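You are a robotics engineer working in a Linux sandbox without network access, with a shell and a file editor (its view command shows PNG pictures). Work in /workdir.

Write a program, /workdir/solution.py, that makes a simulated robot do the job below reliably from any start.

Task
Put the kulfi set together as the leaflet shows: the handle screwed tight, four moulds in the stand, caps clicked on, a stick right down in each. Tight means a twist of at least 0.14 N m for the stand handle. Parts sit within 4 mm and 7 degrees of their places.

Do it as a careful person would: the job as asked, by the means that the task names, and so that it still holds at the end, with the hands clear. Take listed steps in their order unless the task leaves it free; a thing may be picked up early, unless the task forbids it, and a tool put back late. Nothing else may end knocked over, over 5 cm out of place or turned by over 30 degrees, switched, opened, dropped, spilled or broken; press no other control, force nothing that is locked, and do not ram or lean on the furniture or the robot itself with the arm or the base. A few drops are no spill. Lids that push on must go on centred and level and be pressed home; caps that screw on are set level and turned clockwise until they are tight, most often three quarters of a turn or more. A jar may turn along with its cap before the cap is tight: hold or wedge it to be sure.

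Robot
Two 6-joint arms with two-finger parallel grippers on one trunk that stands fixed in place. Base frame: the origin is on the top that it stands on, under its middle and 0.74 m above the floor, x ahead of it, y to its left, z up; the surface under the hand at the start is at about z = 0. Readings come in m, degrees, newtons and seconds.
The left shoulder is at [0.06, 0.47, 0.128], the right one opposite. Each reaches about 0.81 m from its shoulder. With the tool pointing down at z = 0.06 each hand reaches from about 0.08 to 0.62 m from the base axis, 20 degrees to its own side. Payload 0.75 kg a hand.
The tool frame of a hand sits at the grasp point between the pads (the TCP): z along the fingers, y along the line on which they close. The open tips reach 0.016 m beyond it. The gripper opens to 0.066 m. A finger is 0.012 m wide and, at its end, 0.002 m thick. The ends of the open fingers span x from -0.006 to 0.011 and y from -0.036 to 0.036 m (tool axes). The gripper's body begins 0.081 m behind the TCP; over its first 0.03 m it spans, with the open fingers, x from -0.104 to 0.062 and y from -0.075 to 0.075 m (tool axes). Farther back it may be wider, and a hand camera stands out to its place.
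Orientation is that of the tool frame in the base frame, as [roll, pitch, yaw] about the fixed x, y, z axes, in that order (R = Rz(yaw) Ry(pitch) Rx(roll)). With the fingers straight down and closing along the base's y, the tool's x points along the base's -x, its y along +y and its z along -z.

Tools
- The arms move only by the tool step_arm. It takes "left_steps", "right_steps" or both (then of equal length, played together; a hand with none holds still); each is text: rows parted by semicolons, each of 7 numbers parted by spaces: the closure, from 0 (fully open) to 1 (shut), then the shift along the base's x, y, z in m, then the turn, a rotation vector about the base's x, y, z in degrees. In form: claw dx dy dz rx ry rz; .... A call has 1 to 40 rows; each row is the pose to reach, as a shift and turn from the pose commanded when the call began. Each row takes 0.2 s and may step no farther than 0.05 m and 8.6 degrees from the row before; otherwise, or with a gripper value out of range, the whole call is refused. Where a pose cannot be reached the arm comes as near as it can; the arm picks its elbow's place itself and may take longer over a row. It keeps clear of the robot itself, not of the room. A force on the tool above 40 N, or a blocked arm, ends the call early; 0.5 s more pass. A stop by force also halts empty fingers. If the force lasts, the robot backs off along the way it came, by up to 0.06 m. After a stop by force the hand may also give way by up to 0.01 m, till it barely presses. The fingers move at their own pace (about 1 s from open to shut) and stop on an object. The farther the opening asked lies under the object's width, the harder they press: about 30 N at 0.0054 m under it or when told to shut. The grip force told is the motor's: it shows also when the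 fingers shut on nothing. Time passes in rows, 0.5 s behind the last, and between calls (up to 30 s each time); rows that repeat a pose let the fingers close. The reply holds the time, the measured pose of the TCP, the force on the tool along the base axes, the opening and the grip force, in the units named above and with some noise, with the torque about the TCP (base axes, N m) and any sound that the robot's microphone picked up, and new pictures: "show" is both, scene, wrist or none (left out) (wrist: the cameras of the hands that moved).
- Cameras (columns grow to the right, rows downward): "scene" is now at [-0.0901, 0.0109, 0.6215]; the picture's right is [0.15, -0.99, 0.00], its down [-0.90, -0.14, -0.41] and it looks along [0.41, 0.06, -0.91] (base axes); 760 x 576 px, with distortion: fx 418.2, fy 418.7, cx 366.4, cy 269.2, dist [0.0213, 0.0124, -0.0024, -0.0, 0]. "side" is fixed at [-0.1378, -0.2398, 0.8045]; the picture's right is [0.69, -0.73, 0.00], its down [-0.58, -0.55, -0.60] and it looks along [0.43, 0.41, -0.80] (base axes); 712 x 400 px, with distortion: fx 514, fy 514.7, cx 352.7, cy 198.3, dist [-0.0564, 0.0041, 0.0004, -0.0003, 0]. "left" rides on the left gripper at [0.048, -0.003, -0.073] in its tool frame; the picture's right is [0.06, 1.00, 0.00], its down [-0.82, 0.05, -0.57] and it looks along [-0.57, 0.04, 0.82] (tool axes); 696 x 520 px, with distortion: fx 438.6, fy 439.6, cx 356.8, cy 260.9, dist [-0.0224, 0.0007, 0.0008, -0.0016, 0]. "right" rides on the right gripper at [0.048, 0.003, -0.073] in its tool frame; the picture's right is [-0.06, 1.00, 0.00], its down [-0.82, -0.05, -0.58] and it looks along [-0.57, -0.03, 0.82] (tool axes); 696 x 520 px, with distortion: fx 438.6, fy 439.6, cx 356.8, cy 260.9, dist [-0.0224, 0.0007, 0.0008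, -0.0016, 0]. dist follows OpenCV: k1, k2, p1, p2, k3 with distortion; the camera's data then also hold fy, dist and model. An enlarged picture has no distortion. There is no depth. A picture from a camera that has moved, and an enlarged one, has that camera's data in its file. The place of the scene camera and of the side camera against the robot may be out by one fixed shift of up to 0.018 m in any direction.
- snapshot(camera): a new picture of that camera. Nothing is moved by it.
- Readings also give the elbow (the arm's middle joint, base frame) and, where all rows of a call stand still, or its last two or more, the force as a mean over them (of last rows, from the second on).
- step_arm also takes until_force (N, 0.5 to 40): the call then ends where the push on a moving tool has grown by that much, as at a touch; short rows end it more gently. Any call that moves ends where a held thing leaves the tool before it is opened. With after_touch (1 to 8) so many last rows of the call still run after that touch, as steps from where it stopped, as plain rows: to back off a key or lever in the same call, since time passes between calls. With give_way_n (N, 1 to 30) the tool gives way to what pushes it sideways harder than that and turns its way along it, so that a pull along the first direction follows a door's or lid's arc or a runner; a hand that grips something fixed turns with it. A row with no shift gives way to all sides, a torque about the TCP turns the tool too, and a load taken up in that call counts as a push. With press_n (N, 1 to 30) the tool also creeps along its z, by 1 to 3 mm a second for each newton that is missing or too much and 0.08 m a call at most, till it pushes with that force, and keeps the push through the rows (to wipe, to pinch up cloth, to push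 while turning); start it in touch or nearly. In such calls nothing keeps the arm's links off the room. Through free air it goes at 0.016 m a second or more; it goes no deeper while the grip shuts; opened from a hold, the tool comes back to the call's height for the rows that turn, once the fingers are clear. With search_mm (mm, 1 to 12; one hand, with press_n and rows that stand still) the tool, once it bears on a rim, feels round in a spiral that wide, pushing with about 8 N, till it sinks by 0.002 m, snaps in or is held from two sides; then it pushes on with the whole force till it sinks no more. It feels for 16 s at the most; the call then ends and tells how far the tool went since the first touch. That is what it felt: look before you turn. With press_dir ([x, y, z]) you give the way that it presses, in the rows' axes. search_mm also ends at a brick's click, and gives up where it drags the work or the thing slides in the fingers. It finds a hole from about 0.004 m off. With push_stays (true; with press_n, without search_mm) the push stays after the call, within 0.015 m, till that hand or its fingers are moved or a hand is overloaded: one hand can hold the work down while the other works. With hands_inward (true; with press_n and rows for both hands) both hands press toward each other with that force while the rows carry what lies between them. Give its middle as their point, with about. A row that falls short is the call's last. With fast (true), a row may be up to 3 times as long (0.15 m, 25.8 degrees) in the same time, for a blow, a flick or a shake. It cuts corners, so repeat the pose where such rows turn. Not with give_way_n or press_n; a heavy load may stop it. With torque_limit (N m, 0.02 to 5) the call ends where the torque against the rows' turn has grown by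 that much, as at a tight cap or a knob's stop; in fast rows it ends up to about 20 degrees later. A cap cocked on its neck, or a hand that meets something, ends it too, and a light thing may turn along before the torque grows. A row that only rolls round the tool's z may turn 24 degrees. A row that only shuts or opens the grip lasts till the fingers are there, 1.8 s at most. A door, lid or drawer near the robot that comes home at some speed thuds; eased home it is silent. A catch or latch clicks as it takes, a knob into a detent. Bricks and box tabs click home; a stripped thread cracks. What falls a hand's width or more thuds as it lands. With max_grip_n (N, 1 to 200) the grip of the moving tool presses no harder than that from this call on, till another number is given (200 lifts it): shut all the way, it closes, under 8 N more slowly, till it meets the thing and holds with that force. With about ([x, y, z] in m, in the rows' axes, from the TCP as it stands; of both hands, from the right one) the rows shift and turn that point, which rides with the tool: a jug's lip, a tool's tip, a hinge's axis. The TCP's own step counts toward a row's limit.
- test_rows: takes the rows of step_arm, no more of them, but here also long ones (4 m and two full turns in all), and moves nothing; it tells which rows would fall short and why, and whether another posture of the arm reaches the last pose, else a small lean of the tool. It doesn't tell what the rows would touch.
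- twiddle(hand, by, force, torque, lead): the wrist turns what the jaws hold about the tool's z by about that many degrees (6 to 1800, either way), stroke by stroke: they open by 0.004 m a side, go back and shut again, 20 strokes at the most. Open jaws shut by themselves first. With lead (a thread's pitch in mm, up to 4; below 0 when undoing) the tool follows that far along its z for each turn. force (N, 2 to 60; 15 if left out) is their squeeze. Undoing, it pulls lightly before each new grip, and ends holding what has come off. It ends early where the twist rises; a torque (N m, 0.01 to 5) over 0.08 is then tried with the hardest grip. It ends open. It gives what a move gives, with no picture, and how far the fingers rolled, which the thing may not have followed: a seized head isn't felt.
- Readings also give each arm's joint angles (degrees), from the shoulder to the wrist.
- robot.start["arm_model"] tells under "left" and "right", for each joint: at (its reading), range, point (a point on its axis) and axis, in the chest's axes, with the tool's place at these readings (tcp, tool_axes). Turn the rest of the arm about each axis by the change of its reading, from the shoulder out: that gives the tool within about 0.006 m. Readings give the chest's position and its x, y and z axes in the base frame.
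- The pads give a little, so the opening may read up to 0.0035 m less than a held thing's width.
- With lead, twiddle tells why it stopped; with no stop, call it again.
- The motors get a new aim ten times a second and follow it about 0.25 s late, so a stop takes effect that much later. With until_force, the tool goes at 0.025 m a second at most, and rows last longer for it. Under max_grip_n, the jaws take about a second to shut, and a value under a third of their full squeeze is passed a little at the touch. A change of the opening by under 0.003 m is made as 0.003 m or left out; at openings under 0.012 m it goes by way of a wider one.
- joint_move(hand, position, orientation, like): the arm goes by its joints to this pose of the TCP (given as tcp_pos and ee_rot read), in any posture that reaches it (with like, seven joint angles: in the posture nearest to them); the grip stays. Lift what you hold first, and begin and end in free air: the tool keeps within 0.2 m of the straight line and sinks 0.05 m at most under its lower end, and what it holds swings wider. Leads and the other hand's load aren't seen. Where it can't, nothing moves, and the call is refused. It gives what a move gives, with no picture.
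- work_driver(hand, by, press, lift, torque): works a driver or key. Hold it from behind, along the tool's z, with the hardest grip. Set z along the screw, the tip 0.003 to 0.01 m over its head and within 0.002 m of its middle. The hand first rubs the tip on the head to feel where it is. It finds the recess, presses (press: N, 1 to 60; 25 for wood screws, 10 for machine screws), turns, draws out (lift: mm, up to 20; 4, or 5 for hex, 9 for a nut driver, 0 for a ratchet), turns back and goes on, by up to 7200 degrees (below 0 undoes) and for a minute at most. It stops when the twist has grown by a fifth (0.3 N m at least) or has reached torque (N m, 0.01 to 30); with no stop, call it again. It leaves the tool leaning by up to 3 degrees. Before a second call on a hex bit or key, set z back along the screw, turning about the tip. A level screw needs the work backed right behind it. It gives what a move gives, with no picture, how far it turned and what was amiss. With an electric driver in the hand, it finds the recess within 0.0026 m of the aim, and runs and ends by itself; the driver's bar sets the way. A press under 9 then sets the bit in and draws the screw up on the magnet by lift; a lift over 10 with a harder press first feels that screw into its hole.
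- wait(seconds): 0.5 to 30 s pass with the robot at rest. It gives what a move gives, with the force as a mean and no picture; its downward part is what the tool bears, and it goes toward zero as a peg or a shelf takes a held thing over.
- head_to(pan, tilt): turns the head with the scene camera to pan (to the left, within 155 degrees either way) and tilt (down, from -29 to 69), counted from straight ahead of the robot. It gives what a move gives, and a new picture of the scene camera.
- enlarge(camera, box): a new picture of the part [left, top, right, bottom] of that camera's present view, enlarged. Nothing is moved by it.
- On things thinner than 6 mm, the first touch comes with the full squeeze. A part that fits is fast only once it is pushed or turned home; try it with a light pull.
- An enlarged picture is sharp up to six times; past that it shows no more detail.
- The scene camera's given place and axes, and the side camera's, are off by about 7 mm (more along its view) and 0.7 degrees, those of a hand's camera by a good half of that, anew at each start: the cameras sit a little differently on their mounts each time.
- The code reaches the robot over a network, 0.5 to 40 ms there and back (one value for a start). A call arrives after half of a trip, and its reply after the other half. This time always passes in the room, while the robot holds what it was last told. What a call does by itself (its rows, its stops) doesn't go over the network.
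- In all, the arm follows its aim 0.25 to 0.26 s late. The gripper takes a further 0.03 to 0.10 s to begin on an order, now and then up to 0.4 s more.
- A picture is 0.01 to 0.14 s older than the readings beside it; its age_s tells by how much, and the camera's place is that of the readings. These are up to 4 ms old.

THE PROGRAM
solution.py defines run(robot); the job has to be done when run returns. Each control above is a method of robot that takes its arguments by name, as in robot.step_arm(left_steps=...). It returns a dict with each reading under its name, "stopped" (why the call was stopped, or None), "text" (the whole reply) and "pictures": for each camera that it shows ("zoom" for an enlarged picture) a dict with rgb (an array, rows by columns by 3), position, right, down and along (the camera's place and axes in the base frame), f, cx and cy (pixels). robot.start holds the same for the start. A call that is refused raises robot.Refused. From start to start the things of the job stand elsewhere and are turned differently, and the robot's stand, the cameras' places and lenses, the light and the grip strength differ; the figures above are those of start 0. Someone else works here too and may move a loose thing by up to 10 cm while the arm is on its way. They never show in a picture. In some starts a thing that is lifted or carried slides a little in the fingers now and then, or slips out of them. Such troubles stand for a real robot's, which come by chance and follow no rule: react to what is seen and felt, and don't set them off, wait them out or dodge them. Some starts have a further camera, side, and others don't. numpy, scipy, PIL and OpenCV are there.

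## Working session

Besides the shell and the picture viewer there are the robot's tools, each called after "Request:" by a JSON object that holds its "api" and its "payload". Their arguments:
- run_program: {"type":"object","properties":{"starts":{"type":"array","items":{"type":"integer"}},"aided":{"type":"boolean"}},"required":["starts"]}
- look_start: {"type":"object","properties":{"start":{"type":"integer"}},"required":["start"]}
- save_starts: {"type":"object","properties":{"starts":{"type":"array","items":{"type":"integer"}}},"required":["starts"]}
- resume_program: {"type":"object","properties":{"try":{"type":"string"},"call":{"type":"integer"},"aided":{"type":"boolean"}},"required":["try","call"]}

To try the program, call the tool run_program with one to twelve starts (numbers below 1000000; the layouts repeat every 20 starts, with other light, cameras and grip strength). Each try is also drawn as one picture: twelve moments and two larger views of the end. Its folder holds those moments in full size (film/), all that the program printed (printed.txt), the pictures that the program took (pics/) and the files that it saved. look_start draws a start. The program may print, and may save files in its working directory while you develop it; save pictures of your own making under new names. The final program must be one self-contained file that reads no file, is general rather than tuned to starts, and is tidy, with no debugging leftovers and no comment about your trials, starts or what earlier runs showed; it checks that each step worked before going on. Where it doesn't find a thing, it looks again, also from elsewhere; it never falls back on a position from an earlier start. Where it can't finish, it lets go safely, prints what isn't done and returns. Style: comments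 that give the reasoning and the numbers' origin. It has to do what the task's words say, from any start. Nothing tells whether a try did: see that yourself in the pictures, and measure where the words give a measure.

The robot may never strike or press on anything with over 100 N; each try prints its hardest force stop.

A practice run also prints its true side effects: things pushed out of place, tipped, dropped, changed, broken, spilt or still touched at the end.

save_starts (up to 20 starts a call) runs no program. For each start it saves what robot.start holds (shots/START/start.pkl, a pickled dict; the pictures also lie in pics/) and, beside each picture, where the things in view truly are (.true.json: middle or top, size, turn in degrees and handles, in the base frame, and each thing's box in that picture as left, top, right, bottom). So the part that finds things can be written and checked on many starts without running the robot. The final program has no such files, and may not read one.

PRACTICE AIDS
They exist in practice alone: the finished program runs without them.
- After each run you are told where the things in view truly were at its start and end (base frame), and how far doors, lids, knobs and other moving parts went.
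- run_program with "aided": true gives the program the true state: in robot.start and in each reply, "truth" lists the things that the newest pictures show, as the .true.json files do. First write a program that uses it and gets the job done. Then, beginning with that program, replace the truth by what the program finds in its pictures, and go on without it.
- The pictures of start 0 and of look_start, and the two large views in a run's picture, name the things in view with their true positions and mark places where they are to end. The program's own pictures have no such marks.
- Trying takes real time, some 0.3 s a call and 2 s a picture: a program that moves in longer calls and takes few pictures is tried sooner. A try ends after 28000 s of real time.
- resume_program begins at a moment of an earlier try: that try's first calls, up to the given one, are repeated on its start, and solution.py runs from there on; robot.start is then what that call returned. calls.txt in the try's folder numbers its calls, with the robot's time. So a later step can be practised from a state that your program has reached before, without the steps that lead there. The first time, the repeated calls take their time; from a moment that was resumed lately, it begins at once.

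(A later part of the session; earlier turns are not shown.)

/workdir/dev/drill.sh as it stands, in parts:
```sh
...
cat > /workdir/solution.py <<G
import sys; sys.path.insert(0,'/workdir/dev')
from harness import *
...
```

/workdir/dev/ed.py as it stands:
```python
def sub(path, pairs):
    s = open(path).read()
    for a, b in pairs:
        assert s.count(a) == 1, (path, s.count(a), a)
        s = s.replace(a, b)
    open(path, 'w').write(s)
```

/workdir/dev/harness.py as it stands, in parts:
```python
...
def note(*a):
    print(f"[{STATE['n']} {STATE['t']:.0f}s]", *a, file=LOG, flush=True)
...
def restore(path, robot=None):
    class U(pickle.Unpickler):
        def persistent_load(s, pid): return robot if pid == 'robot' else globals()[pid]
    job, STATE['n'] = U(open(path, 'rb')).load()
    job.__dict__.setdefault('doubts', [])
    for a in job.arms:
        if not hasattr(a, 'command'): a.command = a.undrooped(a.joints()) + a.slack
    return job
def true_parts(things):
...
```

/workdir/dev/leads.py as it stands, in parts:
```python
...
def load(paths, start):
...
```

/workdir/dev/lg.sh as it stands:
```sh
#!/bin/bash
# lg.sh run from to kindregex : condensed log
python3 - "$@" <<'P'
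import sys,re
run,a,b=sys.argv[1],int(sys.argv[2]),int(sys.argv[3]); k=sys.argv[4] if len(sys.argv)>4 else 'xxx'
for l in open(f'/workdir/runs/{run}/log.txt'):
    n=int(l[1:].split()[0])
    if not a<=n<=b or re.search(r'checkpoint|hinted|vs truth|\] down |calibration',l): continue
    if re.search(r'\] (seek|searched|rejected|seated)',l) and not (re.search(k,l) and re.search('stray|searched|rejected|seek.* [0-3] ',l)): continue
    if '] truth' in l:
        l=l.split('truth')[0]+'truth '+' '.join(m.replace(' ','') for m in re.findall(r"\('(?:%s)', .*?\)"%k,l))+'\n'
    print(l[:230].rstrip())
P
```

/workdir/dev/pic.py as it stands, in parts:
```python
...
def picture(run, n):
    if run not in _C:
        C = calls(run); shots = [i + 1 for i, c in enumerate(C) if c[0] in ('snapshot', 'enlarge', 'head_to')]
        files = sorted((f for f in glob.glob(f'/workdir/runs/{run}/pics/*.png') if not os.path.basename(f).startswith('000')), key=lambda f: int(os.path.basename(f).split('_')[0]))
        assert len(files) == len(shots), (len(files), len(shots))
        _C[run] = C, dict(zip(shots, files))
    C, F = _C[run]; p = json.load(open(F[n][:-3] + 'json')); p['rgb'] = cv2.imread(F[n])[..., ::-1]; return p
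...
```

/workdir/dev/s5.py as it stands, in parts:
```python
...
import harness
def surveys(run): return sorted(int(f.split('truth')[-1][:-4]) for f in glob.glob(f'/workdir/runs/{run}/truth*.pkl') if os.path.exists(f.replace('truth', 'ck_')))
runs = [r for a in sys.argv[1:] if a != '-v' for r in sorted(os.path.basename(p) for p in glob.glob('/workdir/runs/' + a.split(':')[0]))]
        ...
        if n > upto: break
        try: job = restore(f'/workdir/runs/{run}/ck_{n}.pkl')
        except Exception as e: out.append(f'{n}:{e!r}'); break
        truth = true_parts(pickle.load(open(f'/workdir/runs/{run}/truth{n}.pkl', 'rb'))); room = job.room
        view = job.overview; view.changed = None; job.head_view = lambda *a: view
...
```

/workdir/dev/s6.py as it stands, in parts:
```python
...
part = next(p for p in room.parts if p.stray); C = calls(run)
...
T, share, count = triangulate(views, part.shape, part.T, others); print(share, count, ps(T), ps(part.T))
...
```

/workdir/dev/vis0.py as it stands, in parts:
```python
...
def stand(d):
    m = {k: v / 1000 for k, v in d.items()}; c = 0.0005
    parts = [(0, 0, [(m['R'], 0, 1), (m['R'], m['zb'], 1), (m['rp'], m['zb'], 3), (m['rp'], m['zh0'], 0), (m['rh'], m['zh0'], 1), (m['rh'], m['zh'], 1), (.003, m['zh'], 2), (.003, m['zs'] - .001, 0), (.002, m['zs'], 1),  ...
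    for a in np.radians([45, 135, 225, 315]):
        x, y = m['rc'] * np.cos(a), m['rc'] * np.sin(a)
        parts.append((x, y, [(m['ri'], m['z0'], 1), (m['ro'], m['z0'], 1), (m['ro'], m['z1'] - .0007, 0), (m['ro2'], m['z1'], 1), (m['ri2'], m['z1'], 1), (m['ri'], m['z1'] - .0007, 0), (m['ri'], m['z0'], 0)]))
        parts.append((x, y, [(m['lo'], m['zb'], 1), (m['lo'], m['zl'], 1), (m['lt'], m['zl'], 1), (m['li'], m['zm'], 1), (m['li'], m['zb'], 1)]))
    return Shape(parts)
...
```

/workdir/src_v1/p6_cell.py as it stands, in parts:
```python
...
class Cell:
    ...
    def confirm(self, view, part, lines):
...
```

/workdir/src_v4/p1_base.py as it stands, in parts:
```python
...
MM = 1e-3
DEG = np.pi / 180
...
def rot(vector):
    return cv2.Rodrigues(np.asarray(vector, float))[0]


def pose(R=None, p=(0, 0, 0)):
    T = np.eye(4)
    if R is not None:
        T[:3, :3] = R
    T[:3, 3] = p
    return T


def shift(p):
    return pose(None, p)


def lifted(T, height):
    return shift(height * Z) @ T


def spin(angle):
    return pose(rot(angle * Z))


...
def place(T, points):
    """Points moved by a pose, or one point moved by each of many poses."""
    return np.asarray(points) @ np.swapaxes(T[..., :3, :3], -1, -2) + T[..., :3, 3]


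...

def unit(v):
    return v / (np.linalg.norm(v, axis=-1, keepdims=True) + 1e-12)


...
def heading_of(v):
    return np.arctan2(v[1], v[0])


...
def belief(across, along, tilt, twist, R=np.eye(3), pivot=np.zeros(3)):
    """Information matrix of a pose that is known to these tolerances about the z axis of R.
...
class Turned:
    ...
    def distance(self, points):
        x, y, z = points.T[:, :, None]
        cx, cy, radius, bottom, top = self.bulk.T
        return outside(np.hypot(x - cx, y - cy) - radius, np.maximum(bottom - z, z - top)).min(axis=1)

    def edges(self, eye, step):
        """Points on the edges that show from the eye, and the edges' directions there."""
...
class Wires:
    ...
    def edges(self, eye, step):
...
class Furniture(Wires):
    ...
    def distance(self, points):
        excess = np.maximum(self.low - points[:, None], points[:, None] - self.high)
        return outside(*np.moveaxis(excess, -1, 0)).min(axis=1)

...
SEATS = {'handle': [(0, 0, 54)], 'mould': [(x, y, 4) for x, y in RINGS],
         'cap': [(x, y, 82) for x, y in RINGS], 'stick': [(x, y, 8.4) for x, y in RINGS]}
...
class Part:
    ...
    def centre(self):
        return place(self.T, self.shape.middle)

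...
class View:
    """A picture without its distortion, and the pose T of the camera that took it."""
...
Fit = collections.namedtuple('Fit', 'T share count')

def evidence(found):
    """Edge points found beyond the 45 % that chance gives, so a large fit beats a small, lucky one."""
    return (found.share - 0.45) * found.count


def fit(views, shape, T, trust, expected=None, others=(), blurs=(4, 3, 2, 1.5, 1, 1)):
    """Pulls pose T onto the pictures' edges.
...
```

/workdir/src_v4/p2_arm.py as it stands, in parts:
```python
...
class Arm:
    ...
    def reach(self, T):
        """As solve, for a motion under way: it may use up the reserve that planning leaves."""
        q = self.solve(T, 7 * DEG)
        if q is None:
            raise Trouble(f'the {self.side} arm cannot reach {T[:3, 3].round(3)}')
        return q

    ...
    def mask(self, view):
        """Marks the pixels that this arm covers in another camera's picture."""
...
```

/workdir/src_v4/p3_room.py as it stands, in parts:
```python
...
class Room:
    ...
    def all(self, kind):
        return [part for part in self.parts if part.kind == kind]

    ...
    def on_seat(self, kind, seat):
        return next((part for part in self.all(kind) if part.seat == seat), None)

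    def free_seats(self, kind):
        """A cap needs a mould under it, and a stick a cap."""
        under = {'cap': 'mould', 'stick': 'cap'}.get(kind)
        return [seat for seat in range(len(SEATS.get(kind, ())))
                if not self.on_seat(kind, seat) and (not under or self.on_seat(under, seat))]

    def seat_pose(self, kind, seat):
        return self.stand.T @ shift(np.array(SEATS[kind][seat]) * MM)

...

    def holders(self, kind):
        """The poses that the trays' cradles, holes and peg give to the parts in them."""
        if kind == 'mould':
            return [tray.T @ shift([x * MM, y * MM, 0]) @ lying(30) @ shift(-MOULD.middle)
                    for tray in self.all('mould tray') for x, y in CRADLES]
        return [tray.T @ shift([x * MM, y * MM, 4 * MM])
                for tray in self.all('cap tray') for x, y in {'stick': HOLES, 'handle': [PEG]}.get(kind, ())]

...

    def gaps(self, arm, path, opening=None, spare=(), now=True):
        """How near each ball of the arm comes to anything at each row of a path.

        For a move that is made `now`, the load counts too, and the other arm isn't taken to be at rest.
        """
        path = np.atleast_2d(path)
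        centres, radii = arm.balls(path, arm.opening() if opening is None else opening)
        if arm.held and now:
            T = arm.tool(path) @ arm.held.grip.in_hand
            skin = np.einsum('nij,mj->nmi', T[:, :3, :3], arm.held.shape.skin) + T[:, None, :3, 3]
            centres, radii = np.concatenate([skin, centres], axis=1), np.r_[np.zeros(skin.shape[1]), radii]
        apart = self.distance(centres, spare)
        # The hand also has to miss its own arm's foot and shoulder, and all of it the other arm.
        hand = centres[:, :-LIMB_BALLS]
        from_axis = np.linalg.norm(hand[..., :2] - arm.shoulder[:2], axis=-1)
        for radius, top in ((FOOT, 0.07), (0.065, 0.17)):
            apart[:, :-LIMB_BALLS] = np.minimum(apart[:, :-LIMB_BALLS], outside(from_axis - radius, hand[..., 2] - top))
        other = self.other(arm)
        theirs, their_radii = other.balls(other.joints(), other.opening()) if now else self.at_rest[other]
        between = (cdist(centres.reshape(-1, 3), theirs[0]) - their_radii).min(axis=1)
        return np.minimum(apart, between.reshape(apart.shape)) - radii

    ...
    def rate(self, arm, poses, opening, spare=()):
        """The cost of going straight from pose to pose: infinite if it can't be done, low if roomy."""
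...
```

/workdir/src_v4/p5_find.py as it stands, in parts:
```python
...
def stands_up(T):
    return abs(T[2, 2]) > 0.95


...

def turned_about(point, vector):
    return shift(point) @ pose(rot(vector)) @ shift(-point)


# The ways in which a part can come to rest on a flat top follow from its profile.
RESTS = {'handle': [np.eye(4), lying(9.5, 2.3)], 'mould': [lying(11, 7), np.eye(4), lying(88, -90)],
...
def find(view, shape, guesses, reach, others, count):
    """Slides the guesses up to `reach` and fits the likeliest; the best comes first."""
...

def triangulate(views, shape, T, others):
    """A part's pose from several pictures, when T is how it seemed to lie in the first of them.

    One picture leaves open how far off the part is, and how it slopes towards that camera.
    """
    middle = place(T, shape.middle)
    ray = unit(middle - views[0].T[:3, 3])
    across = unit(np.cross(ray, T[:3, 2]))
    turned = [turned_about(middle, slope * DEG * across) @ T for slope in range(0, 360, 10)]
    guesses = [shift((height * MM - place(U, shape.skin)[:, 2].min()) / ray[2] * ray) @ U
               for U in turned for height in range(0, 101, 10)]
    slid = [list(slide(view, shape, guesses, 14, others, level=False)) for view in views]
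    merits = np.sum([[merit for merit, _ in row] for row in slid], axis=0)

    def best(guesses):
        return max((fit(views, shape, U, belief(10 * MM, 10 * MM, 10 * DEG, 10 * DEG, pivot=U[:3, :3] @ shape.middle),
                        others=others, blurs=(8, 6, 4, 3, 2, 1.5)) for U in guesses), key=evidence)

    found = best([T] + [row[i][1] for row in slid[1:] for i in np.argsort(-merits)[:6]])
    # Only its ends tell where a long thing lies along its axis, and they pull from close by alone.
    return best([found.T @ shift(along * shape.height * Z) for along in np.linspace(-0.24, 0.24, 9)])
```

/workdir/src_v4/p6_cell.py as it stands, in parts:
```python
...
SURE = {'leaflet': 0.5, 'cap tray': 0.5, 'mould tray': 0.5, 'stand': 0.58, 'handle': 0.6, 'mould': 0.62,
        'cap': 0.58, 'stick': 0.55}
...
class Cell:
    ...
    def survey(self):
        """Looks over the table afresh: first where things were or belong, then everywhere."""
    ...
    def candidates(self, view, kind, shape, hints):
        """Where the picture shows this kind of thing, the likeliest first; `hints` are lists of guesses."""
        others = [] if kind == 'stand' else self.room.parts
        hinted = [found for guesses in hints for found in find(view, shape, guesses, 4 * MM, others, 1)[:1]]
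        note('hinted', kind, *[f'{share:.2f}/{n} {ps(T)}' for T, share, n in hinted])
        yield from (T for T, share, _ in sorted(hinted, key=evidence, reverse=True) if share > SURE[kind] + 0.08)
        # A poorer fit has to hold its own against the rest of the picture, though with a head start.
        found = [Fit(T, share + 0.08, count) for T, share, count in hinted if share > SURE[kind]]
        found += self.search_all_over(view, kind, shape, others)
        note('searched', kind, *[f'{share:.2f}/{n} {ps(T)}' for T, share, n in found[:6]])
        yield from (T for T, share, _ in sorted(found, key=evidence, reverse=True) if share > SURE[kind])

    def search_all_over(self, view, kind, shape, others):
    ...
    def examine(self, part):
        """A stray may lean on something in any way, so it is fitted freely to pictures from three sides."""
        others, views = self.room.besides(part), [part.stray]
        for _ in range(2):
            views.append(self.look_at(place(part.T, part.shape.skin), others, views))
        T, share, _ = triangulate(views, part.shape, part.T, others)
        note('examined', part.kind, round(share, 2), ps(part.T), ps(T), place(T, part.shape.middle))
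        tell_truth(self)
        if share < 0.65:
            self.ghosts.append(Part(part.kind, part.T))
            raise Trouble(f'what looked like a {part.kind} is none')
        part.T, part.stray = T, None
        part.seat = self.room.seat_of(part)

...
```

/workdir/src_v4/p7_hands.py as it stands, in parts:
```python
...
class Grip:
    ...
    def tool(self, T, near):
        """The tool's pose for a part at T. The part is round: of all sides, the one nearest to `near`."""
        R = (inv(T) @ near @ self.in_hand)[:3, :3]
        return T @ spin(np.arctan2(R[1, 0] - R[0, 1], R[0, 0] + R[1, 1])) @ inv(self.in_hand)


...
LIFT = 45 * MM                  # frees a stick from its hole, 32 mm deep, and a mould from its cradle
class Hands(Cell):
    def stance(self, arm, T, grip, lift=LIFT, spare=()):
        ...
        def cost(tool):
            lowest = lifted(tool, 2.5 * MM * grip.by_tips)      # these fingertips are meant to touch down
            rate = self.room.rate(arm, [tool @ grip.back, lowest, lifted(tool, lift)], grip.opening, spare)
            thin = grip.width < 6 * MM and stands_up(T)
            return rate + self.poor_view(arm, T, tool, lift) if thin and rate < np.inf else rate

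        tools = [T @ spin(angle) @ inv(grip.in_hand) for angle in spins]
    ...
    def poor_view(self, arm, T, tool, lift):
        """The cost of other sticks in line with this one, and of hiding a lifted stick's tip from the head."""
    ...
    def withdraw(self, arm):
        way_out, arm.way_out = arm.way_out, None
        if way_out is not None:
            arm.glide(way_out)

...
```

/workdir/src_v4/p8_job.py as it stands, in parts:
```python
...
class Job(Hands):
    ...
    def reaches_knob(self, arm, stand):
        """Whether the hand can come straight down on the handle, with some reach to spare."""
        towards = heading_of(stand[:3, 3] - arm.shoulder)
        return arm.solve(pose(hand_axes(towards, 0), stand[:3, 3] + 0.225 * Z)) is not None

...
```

View /workdir/m.png

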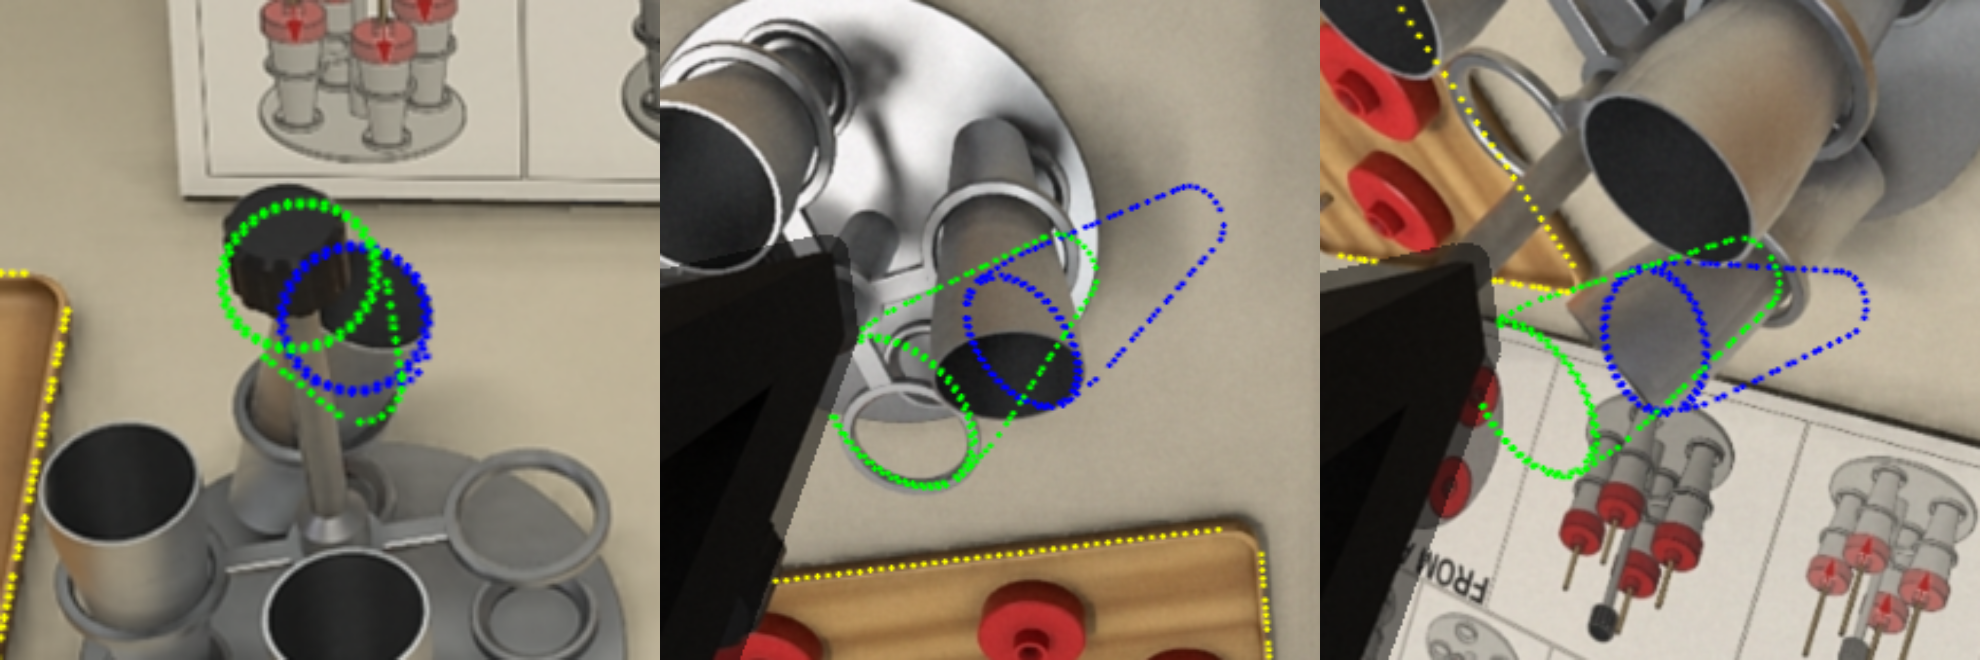

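```bash
cd /workdir/dev && cat > /tmp/e1.py <<'E'
import sys; sys.path.insert(0, '/workdir/dev')
from ed import sub
sub('/workdir/src/p1_base.py', [
('''def evidence(found):
    """Edge points found beyond the 45 % that chance gives, so a large fit beats a small, lucky one."""
    return (found.share - 0.45) * found.count
''', '''def evidence(found, chance=0.45):
    """Edge points found beyond the share that chance gives, so a large fit beats a small, lucky one."""
    return (found.share - chance) * found.count
'''),
('''def unit(v):''', '''def turned_about(point, vector):
    return shift(point) @ pose(rot(vector)) @ shift(-point)


def unit(v):'''),
])
sub('/workdir/src/p3_room.py', [
('''        """A cap needs a mould under it, and a stick a cap."""
        under = {'cap': 'mould', 'stick': 'cap'}.get(kind)
        return [seat for seat in range(len(SEATS.get(kind, ())))
                if not self.on_seat(kind, seat) and (not under or self.on_seat(under, seat))]
''', '''        """The moulds come after the handle; a cap needs a mould under it, and a stick a cap."""
        if kind == 'mould' and not self.on_seat('handle', 0):
            return []
        under = {'cap': 'mould', 'stick': 'cap'}.get(kind)
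        return [seat for seat in range(len(SEATS.get(kind, ())))
                if not self.on_seat(kind, seat) and (not under or self.on_seat(under, seat))]
'''),
('''    def holders(self, kind):''', '''    def askew(self, kind):
        """For each free seat, how a part may stick in it: a mould beside its socket, a cap on one side."""
        if kind not in ('mould', 'cap'):
            return []
        pivot = (48 if kind == 'mould' else 5) * MM * Z
        return [[lifted(self.seat_pose(kind, seat), 5 * MM) @ spin(heading * DEG) @ turned_about(pivot, tilt * DEG * X)
                 for heading in range(0, 360, 30) for tilt in (12, 23)] for seat in self.free_seats(kind)]

    def holders(self, kind):'''),
('''    def gaps(self, arm, path,''', '''    def could_rest(self, part, T):
        """Whether the part stands, or lies with both its halves on something, and is not a tray's rim."""
        skin = place(T, part.shape.skin)
        for tray in self.all('cap tray') + self.all('mould tray'):
            rim = place(tray.T, tray.shape.edges(None, 4 * MM)[0])
            if np.median(cdist(skin, rim).min(axis=1)) < 7 * MM:
                return False
        borne, upper = self.distance(skin, [part]) < 6 * MM, part.shape.skin[:, 2] > part.shape.middle[2]
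        return borne.any() if abs(T[2, 2]) > 0.8 else borne[upper].any() and borne[~upper].any()

    def gaps(self, arm, path,'''),
])
sub('/workdir/src/p5_find.py', [
('''def turned_about(point, vector):
    return shift(point) @ pose(rot(vector)) @ shift(-point)


''', ''),
('''def triangulate(views, shape, T, others):
''', '''def confirm(view, shape, guesses, others):
    """The best fit where a thing is expected. Sliding may be led astray, so the first guess is also tried as it is."""
    trust = belief(2 * MM, 2 * MM, 2 * DEG, 2 * DEG, pivot=guesses[0][:3, :3] @ shape.middle)
    unslid = fit([view], shape, guesses[0], trust, others=others, blurs=(2.5, 2, 1.5, 1))
    return max([unslid, *find(view, shape, guesses, 4 * MM, others, 1)], key=evidence)


def triangulate(views, shape, T, others, possible):
'''),
('''    def best(guesses):
        return max((fit(views, shape, U, belief(10 * MM, 10 * MM, 10 * DEG, 10 * DEG, pivot=U[:3, :3] @ shape.middle),
                        others=others, blurs=(8, 6, 4, 3, 2, 1.5)) for U in guesses), key=evidence)

    found = best([T] + [row[i][1] for row in slid[1:] for i in np.argsort(-merits)[:6]])
    # Only its ends tell where a long thing lies along its axis, and they pull from close by alone.
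    return best([found.T @ shift(along * shape.height * Z) for along in np.linspace(-0.24, 0.24, 9)])
''', '''    def ranked(guesses):
        """Fits as free as these find some 60 % of their edges by chance."""
        fits = [fit(views, shape, U, belief(10 * MM, 10 * MM, 10 * DEG, 10 * DEG, pivot=U[:3, :3] @ shape.middle),
                    others=others, blurs=(8, 6, 4, 3, 2, 1.5)) for U in guesses]
        return sorted(fits, key=lambda found: (possible(found.T), evidence(found, 0.6)), reverse=True)

    order = np.argsort(-merits)
    likeliest = [*order[:4], *itertools.islice((i for i in order[4:] if possible(guesses[i])), 4)]
    fits = ranked([T] + [row[i][1] for row in slid[1:] for i in likeliest])
    # Only its ends tell where a long thing lies along its axis, and they pull from close by alone.
    return ranked([found.T @ shift(along * shape.height * Z) for found in fits[:2]
                   for along in np.linspace(-0.24, 0.24, 9)])[0]
'''),
])
sub('/workdir/src/p6_cell.py', [
('''        hinted = [found for guesses in hints for found in find(view, shape, guesses, 4 * MM, others, 1)[:1]]
        note('hinted', kind, *[f'{share:.2f}/{n} {ps(T)}' for T, share, n in hinted])
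        yield from (T for T, share, _ in sorted(hinted, key=evidence, reverse=True) if share > SURE[kind] + 0.08)
        # A poorer fit has to hold its own against the rest of the picture, though with a head start.
        found = [Fit(T, share + 0.08, count) for T, share, count in hinted if share > SURE[kind]]
        found += self.search_all_over(view, kind, shape, others)
        note('searched', kind, *[f'{share:.2f}/{n} {ps(T)}' for T, share, n in found[:6]])
        yield from (T for T, share, _ in sorted(found, key=evidence, reverse=True) if share > SURE[kind])
''', '''
        def ranked(fits, least):
            """A dozen edge points beyond chance are the least that tells anything."""
            note('ranked', kind, *[f'{share:.2f}/{n} {ps(T)}' for T, share, n in sorted(fits, key=evidence, reverse=True)[:6]])
            return [found.T for found in sorted(fits, key=evidence, reverse=True)
                    if found.share > least and evidence(found) > 12]

        hinted = [confirm(view, shape, guesses, others) for guesses in hints]
        yield from ranked(hinted, SURE[kind] + 0.08)
        # A poorer fit has to hold its own against the rest of the picture, though with a head start.
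        fits = [Fit(T, share + 0.08, count) for T, share, count in hinted if share > SURE[kind]]
        fits += [confirm(view, shape, guesses, others) for guesses in self.room.askew(kind)]
        yield from ranked(fits + self.search_all_over(view, kind, shape, others), SURE[kind])
'''),
('''        T, share, _ = triangulate(views, part.shape, part.T, others)
''', '''        T, share, _ = triangulate(views, part.shape, part.T, others, lambda T: self.room.could_rest(part, T))
'''),
('''        if share < 0.65:
            self.ghosts''', '''        if share < 0.68 or not self.room.could_rest(part, T):
            self.ghosts'''),
])
sub('/workdir/src/p7_hands.py', [
('''            thin = grip.width < 6 * MM and stands_up(T)
            return rate + self.poor_view(arm, T, tool, lift) if thin and rate < np.inf else rate
''', '''            if rate == np.inf or not spare and stands_up(T) and grip.width > 6 * MM:
                return rate
            return rate
'''),
])
E
echo
```

```text
(no output)
```

```bash
cd /workdir/dev && python - <<'E'
s = open('/tmp/e1.py').read()
s = s[:s.index("sub('/workdir/src/p7_hands.py'")]
s += """sub('/workdir/src/p7_hands.py', [
('''            rate = self.room.rate(arm, [tool @ grip.back, lowest, lifted(tool, lift)], grip.opening, spare)
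            thin = grip.width < 6 * MM and stands_up(T)
            return rate + self.poor_view(arm, T, tool, lift) if thin and rate < np.inf else rate
''', '''            rate = self.room.rate(arm, [tool @ grip.back, lowest, shift(lift * way_up(T)) @ tool], grip.opening, spare)
            if rate == np.inf or grip.width > 11 * MM:
                return rate
            if stands_up(T):
                return rate + self.poor_view(arm, T, tool, lift)
            # Beside something thin there is room for a tray's rim between the fingers.
            closing = (self.room.gaps(arm, arm.reach(lowest), opening, spare, now=False).min()
                       for opening in np.linspace(grip.width + 3 * MM, grip.opening, 2, endpoint=False))
            return rate if min(closing) > -0.5 * MM else np.inf
'''),
('''class Hands(Cell):
''', '''def way_up(T):
    \"\"\"A part that leans a little may be stuck in something, and comes out along its axis.\"\"\"
    return T[:3, 2] * np.sign(T[2, 2]) if 0.8 < abs(T[2, 2]) < 0.995 else Z


class Hands(Cell):
'''),
('''        gripped = arm.tool()
        arm.way_out = lifted(gripped, LIFT)
        self.withdraw(arm)
''', '''        gripped = arm.tool()
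        for height in (LIFT, 75 * MM, 105 * MM):    # out of the stand it is a longer way
            arm.way_out = shift(height * way_up(part.T)) @ gripped
            self.withdraw(arm)
            if self.room.distance(place(arm.tool() @ part.grip.in_hand, part.shape.skin)).min() > 2 * MM:
                break
'''),
])
"""
exec(s)
E
sed -i "s/triangulate(views, part.shape, part.T, others)/triangulate(views, part.shape, part.T, others, lambda T: room.could_rest(part, T))/" s6.py s3.py
sed -i "s/hinted|vs truth/ranked|hinted|vs truth/" lg.sh
python s6.py 025_start139 738 746 x;  (python s5.py '025_*' > /tmp/o1.txt 2>&1 &  python s5.py '023_*' > /tmp/o2.txt 2>&1; wait); cut -c1-600 /tmp/o1.txt /tmp/o2.txt
```

```text
0.798025007436812 207 (243.1,-261.0,5.1) z(57.0,-5.6,-0.02) (344.3,-266.2,19.9) z(-56.7,6.2,-0.09)
025_start132 67 92[('handle',[5,0,0],'stray')] 233 329 360 377 438 468 485
025_start133 67 226 273[('mould',[5,5,-6],'stray')] 305[('mould',[4,5,-5],'stray')] 384[('mould',[6,2,-1],'stray')] 472 627 749
025_start134 68 227 350 395[('cap',[1,1,-1],'stray')] 428[('cap',[2,1,-1],'stray'),('cap',[2,0,-2],'stray')] 465[('cap',[2,0,-1],'stray'),('cap',[2,0,-2],'stray')] 623 750
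025_start135 67 227 379 395[('cap',[2,-1,0],'stray')] 564 590 675 726[('stick',[2,-1,1],'stray')] 771
025_start136 69 93 119[('handle',[-9,3,0],'stray')] 151[('handle',[-9,2,0],'stray')] 295 408 590 711
025_start137 68 88 108 278 329 353[('mould',[0,-3,0],'stray')] 370[('mould',[0,-3,0],'stray')] 393[('mould',[0,-3,0],'stray')] 431[('mould',[-1,-4,1],'stray')]
025_start138 67 239 363 388[('cap',[2,1,1],'stray')] 496[('cap',[2,2,1],'stray')] 529[('cap',[2,2,0],'stray')] 639 765
025_start139 67 229 360 520 548[('stick',[-10,4,1],'stray')] 581[('stick',[12,1,-4],'stray'),('stick',[4,19,17],'stray')] 646[('stick',[-1,-1,17],'stray'),('stick',[-14,4,39],'stray'),('stick',[0,-21,39],'stray')] 731[('stick',[-1,-2,17],'stray'),('stick',[-15,4,39],'stray')] 769[('cap',[14,-14,0],2),('stick',[-1,-3,18],'stray'),('stick',[-14,3,39],'stray'),('stick',[42,-58,22],'stray')]
025_start145 68 230 253 301 328[('mould',[-3,2,0],'stray')] 395 411[('cap',[2,2,0],'stray')] 573 702
025_start147 67 238 375 540 632[('stick',[-4,2,1],'stray')] 662[('stick',[-4,2,1],'stray')] 694[('stick',[-4,2,0],'stray'),('stick',[-17,3,38],'stray')] 781
023_start120 67 112[('handle',[-3,0,0],'stray')] 142[('handle',[-1,-2,0],'stray')] 307 436 584[('cap',[-2,1,1],'stray')] 632 755
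023_start121 68 235 258 307 365 520 645
023_start122 67 211 345 406 467[('cap',[1,0,0],'stray')] 562 687
023_start123 67 233 341 499 523 551[('stick',[4,1,0],'stray')] 664[('stick',[3,1,0],'stray')] 693[('stick',[3,1,1],'stray')] 722[('stick',[2,1,1],'stray')]
023_start124 67 224 351 540 662
023_start125 67 236 286 310[('mould',[0,2,-2],'stray')] 398 545 672
023_start126 67 228 356 380 445 561 684
023_start127 67 227 328[('mould',[-13,1,18],'stray')] 343[('mould',[-13,1,18],'stray')] 361[('mould',[-12,1,17],'stray')] 402
023_start128 67 91[('handle',[-6,-5,-9],'stray')] 106 119 178 191 247 260 317
023_start129 67 234 257 392 536 655
023_start130 67 230 366 389 414[('cap',[-5,0,0],'stray')] 570 700
023_start131 67 220 371 528 552[('stick',[3,-1,-5],'stray')] 583[('stick',[4,-1,-6],'stray')] 607[('stick',[3,-1,-5],'stray')] 630[('stick',[4,-1,-5],'stray')] 652[('stick',[3,-1,-5],'stray')]
```

```bash
cd /workdir/dev && cat > s7.py <<'E'
# margins of the first calibrated survey, and of the one before the calibration
from pic import *
import harness, re
def surveys(run): return sorted(int(f.split('truth')[-1][:-4]) for f in glob.glob(f'/workdir/runs/{run}/truth*.pkl') if os.path.exists(f.replace('truth', 'ck_')))
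runs = [r for a in sys.argv[1:] for r in sorted(os.path.basename(p) for p in glob.glob('/workdir/runs/' + a))]
for run in runs:
    n = surveys(run)[0]; out = []
    for k in (11, n - 1):
        job = restore(f'/workdir/runs/{run}/ck_{n}.pkl'); room = job.room
        truth = true_parts(pickle.load(open(f'/workdir/runs/{run}/truth{n}.pkl', 'rb')))
        f, c, T = pickle.load(open(f'/workdir/runs/{run}/pano{k}.pkl', 'rb'))
        view = View({'rgb': np.zeros((1036, 2128, 3), np.uint8), 'f': f[0], 'cx': c[0], 'cy': c[1]}, T)
        view.rgb = cv2.imread(f'/workdir/runs/{run}/pano{k}.png')[..., ::-1].astype(np.float32); view.masked = view.rgb.max(axis=2) < 1
        for arm in job.arms: arm.mask(view)
        job.head_view = lambda *a: view; job.earlier, job.homes, job.ghosts, job.doubts = None, [], [], []
        room.parts = [room.stand]
        if k == 11: room.parts, room.stand, job.calibrated = [], None, False
        else: room.stand.__dict__.setdefault('stray', None)
        log = []; harness.note = lambda *a: log.append(' '.join(map(str, a)))
        try: job.survey()
        except Trouble as t: out.append(f'{k}: {t}'); continue
        def err(p): return min((np.linalg.norm(p.centre() - q.centre()) * 1e3 for q in truth if q.kind == p.kind), default=99)
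        txt = []
        for kind in COUNTS:
            rows = [l for l in log if l.startswith('ranked ' + kind + ' ') and 'tray' not in l[len('ranked ' + kind):] and '/' in l]
            S = [(float(a), int(b)) for a, b in re.findall(r'(\d\.\d\d)/(\d+)', rows[-1])]
            worst = max([err(p) for p in room.all(kind)] + [0]) if kind in SEATS else 0
            S4 = S[:COUNTS[kind]] if kind in ('mould', 'stick') else S[:1]
            txt.append(f"{kind[:5]} {min(s for s, _ in S4):.2f}/{min((s - .45) * m for s, m in S4):.0f}" + (f' ERR{worst:.0f}' if worst > (22 if k == 11 else 13) else '') + ('' if len(room.all(kind)) == COUNTS[kind] else ' MISSING') + (' STRAY' if any(p.stray for p in room.all(kind)) else ''))
        out.append(', '.join(txt))
    print(run[4:], ' | '.join(out), flush=True)
E
(python s7.py '025_*' '023_start12[0-4]' > /tmp/o1.txt 2>&1 &  python s7.py '023_start12[5-9]' '023_start13*' '022_*' > /tmp/o2.txt 2>&1; wait); cat /tmp/o1.txt /tmp/o2.txt
```

```text
start132 leafl 0.83/229, cap t 0.81/115, mould 0.78/64, stand 0.81/312, handl 0.77/29, mould 0.76/22, cap 0.80/35, stick 0.71/13 | leafl 0.83/229, cap t 0.81/114, mould 0.78/65, stand 0.82/320, handl 0.76/28, mould 0.78/22, cap 0.80/35, stick 0.69/12
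start133 leafl 0.80/249, cap t 0.78/127, mould 0.81/85, stand 0.82/399, handl 0.76/31 ERR27, mould 0.78/27 ERR28, cap 0.82/43 ERR28, stick 0.75/17 ERR28 | leafl 0.80/249, cap t 0.78/127, mould 0.80/83, stand 0.82/399, handl 0.75/30, mould 0.77/27, cap 0.82/43, stick 0.78/18
start134 leafl 0.82/291, cap t 0.78/141, mould 0.76/74, stand 0.81/398, handl 0.77/35 ERR22, mould 0.78/29, cap 0.83/49 ERR23, stick 0.77/18 ERR22 | leafl 0.83/300, cap t 0.78/141, mould 0.78/82, stand 0.81/398, handl 0.78/36, mould 0.78/28, cap 0.82/48, stick 0.77/19
start135 leafl 0.78/230, cap t 0.77/122, mould 0.80/82, stand 0.80/376, handl 0.73/28, mould 0.76/25, cap 0.78/39, stick 0.70/14 | leafl 0.79/241, cap t 0.76/120, mould 0.79/79, stand 0.80/376, handl 0.75/30, mould 0.76/25, cap 0.80/41, stick 0.72/15
start136 leafl 0.79/248, cap t 0.75/114, mould 0.76/72, stand 0.77/317, handl 0.76/32, mould 0.73/23, cap 0.78/39, stick 0.69/14 | leafl 0.78/240, cap t 0.70/95, mould 0.76/72, stand 0.78/327, handl 0.75/31, mould 0.75/24, cap 0.79/40, stick 0.71/15
start137 leafl 0.82/244, cap t 0.80/123, mould 0.78/71, stand 0.80/325, handl 0.78/32, mould 0.78/26 ERR25, cap 0.81/40, stick 0.79/19 | leafl 0.82/245, cap t 0.80/123, mould 0.77/69, stand 0.81/335, handl 0.77/31, mould 0.78/25, cap 0.81/40, stick 0.78/19
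start138 leafl 0.83/250, cap t 0.80/121, mould 0.78/71, stand 0.82/354, handl 0.79/33, mould 0.78/25, cap 0.82/40, stick 0.79/19 ERR22 | leafl 0.82/244, cap t 0.80/121, mould 0.77/68, stand 0.82/353, handl 0.79/33, mould 0.78/26, cap 0.82/40, stick 0.78/19
start139 leafl 0.82/250, cap t 0.79/124, mould 0.80/78, stand 0.81/361, handl 0.76/29, mould 0.78/26 ERR25, cap 0.81/40 ERR22, stick 0.77/17 | leafl 0.82/250, cap t 0.79/124, mould 0.80/78, stand 0.81/361, handl 0.76/29, mould 0.78/26, cap 0.81/40, stick 0.78/17
start145 leafl 0.82/213, cap t 0.69/74, mould 0.77/59, stand 0.78/269, handl 0.74/25, mould 0.77/20, cap 0.79/33, stick 0.70/12 | leafl 0.82/213, cap t 0.69/73, mould 0.78/61, stand 0.79/277, handl 0.75/26, mould 0.76/20, cap 0.79/33, stick 0.77/15
start147 leafl 0.80/214, cap t 0.79/112, mould 0.77/65, stand 0.81/317, handl 0.77/29 ERR25, mould 0.78/23 ERR24, cap 0.81/37 ERR24, stick 0.74/16 ERR23 | leafl 0.81/224, cap t 0.79/112, mould 0.77/65, stand 0.81/316, handl 0.77/29, mould 0.78/22, cap 0.81/37, stick 0.75/16
start120 leafl 0.61/116, cap t 0.77/128, mould 0.79/81, stand 0.81/391, handl 0.75/31, mould 0.78/27 ERR27, cap 0.80/42, stick 0.73/15 | leafl 0.81/269, cap t 0.79/137, mould 0.77/77, stand 0.81/391, handl 0.77/33, mould 0.78/26, cap 0.81/44, stick 0.73/16
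start121 leafl 0.84/313, cap t 0.79/148, mould 0.78/85, stand 0.81/406, handl 0.78/37, mould 0.79/30, cap 0.83/52, stick 0.73/17 | leafl 0.84/313, cap t 0.79/148, mould 0.77/81, stand 0.81/407, handl 0.78/37, mould 0.79/30, cap 0.83/52, stick 0.74/17
start122 leafl 0.82/272, cap t 0.80/135, mould 0.78/80, stand 0.81/380, handl 0.80/38, mould 0.80/28, cap 0.82/44, stick 0.80/22 | leafl 0.82/272, cap t 0.80/135, mould 0.77/78, stand 0.82/390, handl 0.79/37, mould 0.79/29, cap 0.82/44, stick 0.79/23
start123 leafl 0.79/275, cap t 0.78/144, mould 0.75/80, stand 0.80/411, handl 0.73/32, mould 0.77/28, cap 0.80/48, stick 0.73/17 | leafl 0.78/267, cap t 0.77/140, mould 0.77/85, stand 0.80/411, handl 0.75/34, mould 0.77/29, cap 0.80/47, stick 0.74/18
start124 leafl 0.82/306, cap t 0.76/139, mould 0.75/82, stand 0.81/440, handl 0.76/37, mould 0.77/28, cap 0.81/50, stick 0.74/19 | leafl 0.82/306, cap t 0.78/146, mould 0.77/87, stand 0.81/440, handl 0.76/36, mould 0.77/29, cap 0.81/49, stick 0.75/19
start125 leafl 0.80/263, cap t 0.75/121, mould 0.74/72, stand 0.78/349, handl 0.73/30, mould 0.74/25, cap 0.78/41, stick 0.71/15 | leafl 0.81/270, cap t 0.70/100, mould 0.75/74, stand 0.78/349, handl 0.74/31, mould 0.75/26, cap 0.78/41, stick 0.72/16
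start126 leafl 0.84/329, cap t 0.80/159, mould 0.78/92, stand 0.81/440, handl 0.78/39, mould 0.79/31, cap 0.83/53, stick 0.78/21 | leafl 0.84/329, cap t 0.79/154, mould 0.79/94, stand 0.81/441, handl 0.79/40, mould 0.79/32, cap 0.83/53, stick 0.78/21
start127 leafl 0.81/231, cap t 0.80/121, mould 0.77/68, stand 0.81/330, handl 0.78/31, mould 0.78/25, cap 0.81/38, stick 0.76/17 | leafl 0.82/240, cap t 0.80/121, mould 0.78/70, stand 0.81/331, handl 0.79/31, mould 0.77/23, cap 0.81/39, stick 0.75/17
start128 leafl 0.81/232, cap t 0.79/119, mould 0.82/80, stand 0.83/370, handl 0.78/30, mould 0.78/23 ERR23, cap 0.81/38, stick 0.78/18 | leafl 0.81/231, cap t 0.80/123, mould 0.81/77, stand 0.83/370, handl 0.77/29, mould 0.78/25, cap 0.81/38, stick 0.79/18
start129 leafl 0.81/247, cap t 0.78/119, mould 0.79/78, stand 0.79/332, handl 0.75/30, mould 0.77/24, cap 0.79/39, stick 0.69/14 | leafl 0.80/240, cap t 0.79/122, mould 0.80/81, stand 0.79/331, handl 0.73/28, mould 0.77/24, cap 0.77/36, stick 0.71/15
start130 leafl 0.82/271, cap t 0.79/135, mould 0.76/76, stand 0.81/394, handl 0.77/33, mould 0.77/27, cap 0.82/45, stick 0.73/16 | leafl 0.82/270, cap t 0.79/135, mould 0.79/82, stand 0.81/393, handl 0.77/34, mould 0.78/28, cap 0.82/45, stick 0.74/17
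start131 leafl 0.81/272, cap t 0.79/135, mould 0.76/78, stand 0.81/391, handl 0.78/37, mould 0.78/28, cap 0.82/44, stick 0.79/23 | leafl 0.81/272, cap t 0.78/131, mould 0.76/78, stand 0.81/390, handl 0.78/37, mould 0.78/28, cap 0.82/44, stick 0.79/23
start101 leafl 0.84/308, cap t 0.79/145, mould 0.77/81, stand 0.81/396, handl 0.75/33, mould 0.79/29, cap 0.83/50, stick 0.77/18 | leafl 0.83/300, cap t 0.79/145, mould 0.77/80, stand 0.81/395, handl 0.75/33, mould 0.79/28, cap 0.82/49, stick 0.75/18
start103 leafl 0.80/254, cap t 0.77/125, mould 0.75/72, stand 0.80/371, handl 0.75/31 ERR26, mould 0.76/26 ERR26, cap 0.80/43 ERR26, stick 0.71/15 ERR26 | leafl 0.80/254, cap t 0.76/122, mould 0.76/75, stand 0.80/371, handl 0.75/31, mould 0.76/26, cap 0.80/43, stick 0.71/15
start104 leafl 0.80/258, cap t 0.77/126, mould 0.74/71, stand 0.79/369, handl 0.72/28, mould 0.74/24, cap 0.80/43, stick 0.71/15 | leafl 0.80/257, cap t 0.77/126, mould 0.76/76, stand 0.79/365, handl 0.74/30, mould 0.76/27, cap 0.80/42, stick 0.70/15
start105 leafl 0.83/248, cap t 0.75/128, mould 0.77/83, stand 0.80/397, handl 0.77/37, mould 0.76/28, cap 0.81/48, stick 0.75/19 | leafl 0.83/248, cap t 0.76/133, mould 0.75/79, stand 0.80/397, handl 0.77/37, mould 0.77/28, cap 0.81/48, stick 0.73/18
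start107 leafl 0.82/285, cap t 0.76/128, mould 0.76/79, stand 0.78/358, handl 0.74/32, mould 0.75/28, cap 0.79/43, stick 0.74/18 | leafl 0.81/277, cap t 0.78/135, mould 0.75/76, stand 0.78/358, handl 0.75/33, mould 0.76/28, cap 0.80/44, stick 0.75/19
start111 leafl 0.80/233, cap t 0.79/119, mould 0.76/68, stand 0.81/347, handl 0.77/31, mould 0.79/25, cap 0.81/38, stick 0.77/19 | leafl 0.80/233, cap t 0.79/119, mould 0.76/68, stand 0.81/347, handl 0.77/31, mould 0.79/25, cap 0.81/38, stick 0.78/19
start113 leafl 0.80/272, cap t 0.74/123, mould 0.80/92, stand 0.82/442, handl 0.75/33, mould 0.72/27, cap 0.81/46, stick 0.76/19 | leafl 0.79/263, cap t 0.78/139, mould 0.78/86, stand 0.82/440, handl 0.75/33, mould 0.77/29, cap 0.81/45, stick 0.77/19
start118 leafl 0.79/223, cap t 0.78/116, mould 0.77/69, stand 0.80/341, handl 0.76/30, mould 0.77/24, cap 0.79/36, stick 0.73/16 | leafl 0.81/239, cap t 0.78/117, mould 0.77/70, stand 0.80/341, handl 0.76/30, mould 0.75/24, cap 0.80/38, stick 0.74/17
```

```bash
cd /workdir && python - <<'E'
import sys; sys.path.insert(0, '/workdir/dev')
from ed import sub
sub('/workdir/src/p6_cell.py', [('''"""A dozen edge points beyond chance are the least that tells anything."""''', '''"""The farthest stick shows a dozen edge points beyond chance; much less tells nothing."""'''),
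 ('evidence(found) > 12]', 'evidence(found) > 8]')])
E
cat dev/build.py; python dev/build.py; awk 'length > 112 {print FILENAME":"FNR": "length}' solution.py | wc -l; awk 'length > 120 {print FNR": "$0}' solution.py; python -m pyflakes solution.py 2>&1 | head
```

```text
import glob, re, sys
def source(): return ''.join(open(f).read() for f in sorted(glob.glob('/workdir/src/p*.py')))
def clean():
    return ''.join(l for l in source().splitlines(True) if not re.match(r'\s*(note|compare|checkpoint|tell_truth)\(', l))
if __name__ == '__main__':
    s = clean(); compile(s, 'solution.py', 'exec'); open('/workdir/solution.py', 'w').write(s)
    print(len(s.splitlines()), 'lines; long:', [i + 1 for i, l in enumerate(s.splitlines()) if len(l) > 120])
2149 lines; long: [918, 1436, 1626, 1894, 1939, 1953, 1959]
34
918:         return next((seat for seat in self.free_seats(part.kind) if part.sits_on(self.seat_pose(part.kind, seat))), None)
1436:                 bodies = part.shape.skin.reshape(-1, 8, 3)[1:] if by_change and 'tray' in part.kind else [part.shape.skin]
1626:          'mould': [Grip(72, 30, 39), Grip(72, 45, 39), Grip(62, 60, 37), Grip(62, 75, 37), Grip(50, 90, 34), Grip(44, 135, 33)],
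1894:         print('Not done:', ', '.join(f'{count} x {kind}' for kind, count in self.left_to_do().items()) or 'the last check')
1939:         parts = held or [part for part in parts if np.hypot(*(part.centre() - room.stand.centre())[:2]) < 76 * MM] or parts
1953:             offer(costs(room.seat_pose(kind, seat), fit_to_seat, HOVER[kind] * MM, parts if len(parts) == 1 else ()), 0, seat)
1959:             starts = [(part, T, costs(T, holds, spare=[part])) for part, T in [(part, part.T) for part in parts] + flipped]
python3.13: No module named pyflakes
```

```bash
cd /workdir/dev && cat > s8.py <<'E'
from pic import *
seen = {}
for f in sorted(glob.glob('/workdir/runs/02[235]_*/truth6*.pkl')):
    run = f.split('/')[-2]; n = int(f.split('truth')[-1][:-4]); k = int(run.split('start')[1]) % 20
    if n > 99 or k in seen: continue
    job = restore(f'/workdir/runs/{run}/ck_{n}.pkl'); r = job.room
    seen[k] = ' '.join(f"{kind}({p.T[0,3]*1e3:.0f},{p.T[1,3]*1e3:.0f},{np.degrees(heading_of(p.T[:3,0])):.0f})" for kind in ('leaflet', 'cap tray', 'mould tray', 'stand') for p in r.all(kind)) + f' reach {[job.reaches_knob(a, r.stand.T) for a in job.arms]}'
for k in sorted(seen): print(k, seen[k])
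E
python s8.py
```

```text
0 leaflet(466,29,-1) cap tray(309,-114,0) mould tray(307,336,0) stand(310,116,-163) reach [True, False]
1 leaflet(469,86,-3) cap tray(305,-63,1) mould tray(310,387,-0) stand(314,190,91) reach [True, False]
2 leaflet(518,-143,2) cap tray(362,-265,-1) mould tray(365,186,-0) stand(358,-45,-177) reach [False, True]
3 leaflet(480,-43,0) cap tray(314,-164,0) mould tray(314,286,-0) stand(305,70,78) reach [True, False]
4 leaflet(482,-17,5) cap tray(308,-167,-0) mould tray(312,283,-1) stand(310,61,-169) reach [True, False]
5 leaflet(531,59,-1) cap tray(362,-62,1) mould tray(358,389,1) stand(357,189,-178) reach [True, False]
6 leaflet(457,-83,0) cap tray(302,-165,0) mould tray(301,285,0) stand(310,51,85) reach [True, False]
7 leaflet(527,38,-0) cap tray(358,-163,-0) mould tray(358,287,-0) stand(363,60,-10) reach [True, False]
8 leaflet(412,-128,-1) cap tray(243,-222,4) mould tray(260,231,-1) stand(257,33,-90) reach [True, False]
9 leaflet(528,-3,-1) cap tray(362,-117,-0) mould tray(358,321,-13) stand(368,98,-179) reach [True, False]
10 leaflet(472,-113,-1) cap tray(306,-165,-1) mould tray(310,285,-1) stand(305,46,2) reach [True, False]
11 leaflet(519,-99,-0) cap tray(363,-266,-0) mould tray(357,170,-5) stand(364,-56,90) reach [False, True]
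12 leaflet(533,-23,1) cap tray(364,-117,-1) mould tray(370,334,-1) stand(360,132,2) reach [True, False]
13 leaflet(428,-107,-1) cap tray(265,-217,4) mould tray(256,243,7) stand(256,31,-79) reach [True, False]
14 leaflet(462,54,-1) cap tray(310,-65,-0) mould tray(313,386,-0) stand(317,170,90) reach [True, False]
15 leaflet(483,5,1) cap tray(312,-166,-0) mould tray(315,284,-0) stand(303,64,-167) reach [True, False]
16 leaflet(506,93,-1) cap tray(352,-63,-0) mould tray(352,388,-0) stand(358,192,177) reach [True, False]
17 leaflet(529,-51,-1) cap tray(357,-166,3) mould tray(363,283,-1) stand(366,87,175) reach [True, False]
18 leaflet(526,-47,-1) cap tray(363,-213,-0) mould tray(367,237,-0) stand(356,18,-95) reach [False, False]
19 leaflet(479,-29,-1) cap tray(319,-165,0) mould tray(316,285,0) stand(310,73,-94) reach [True, False]
```

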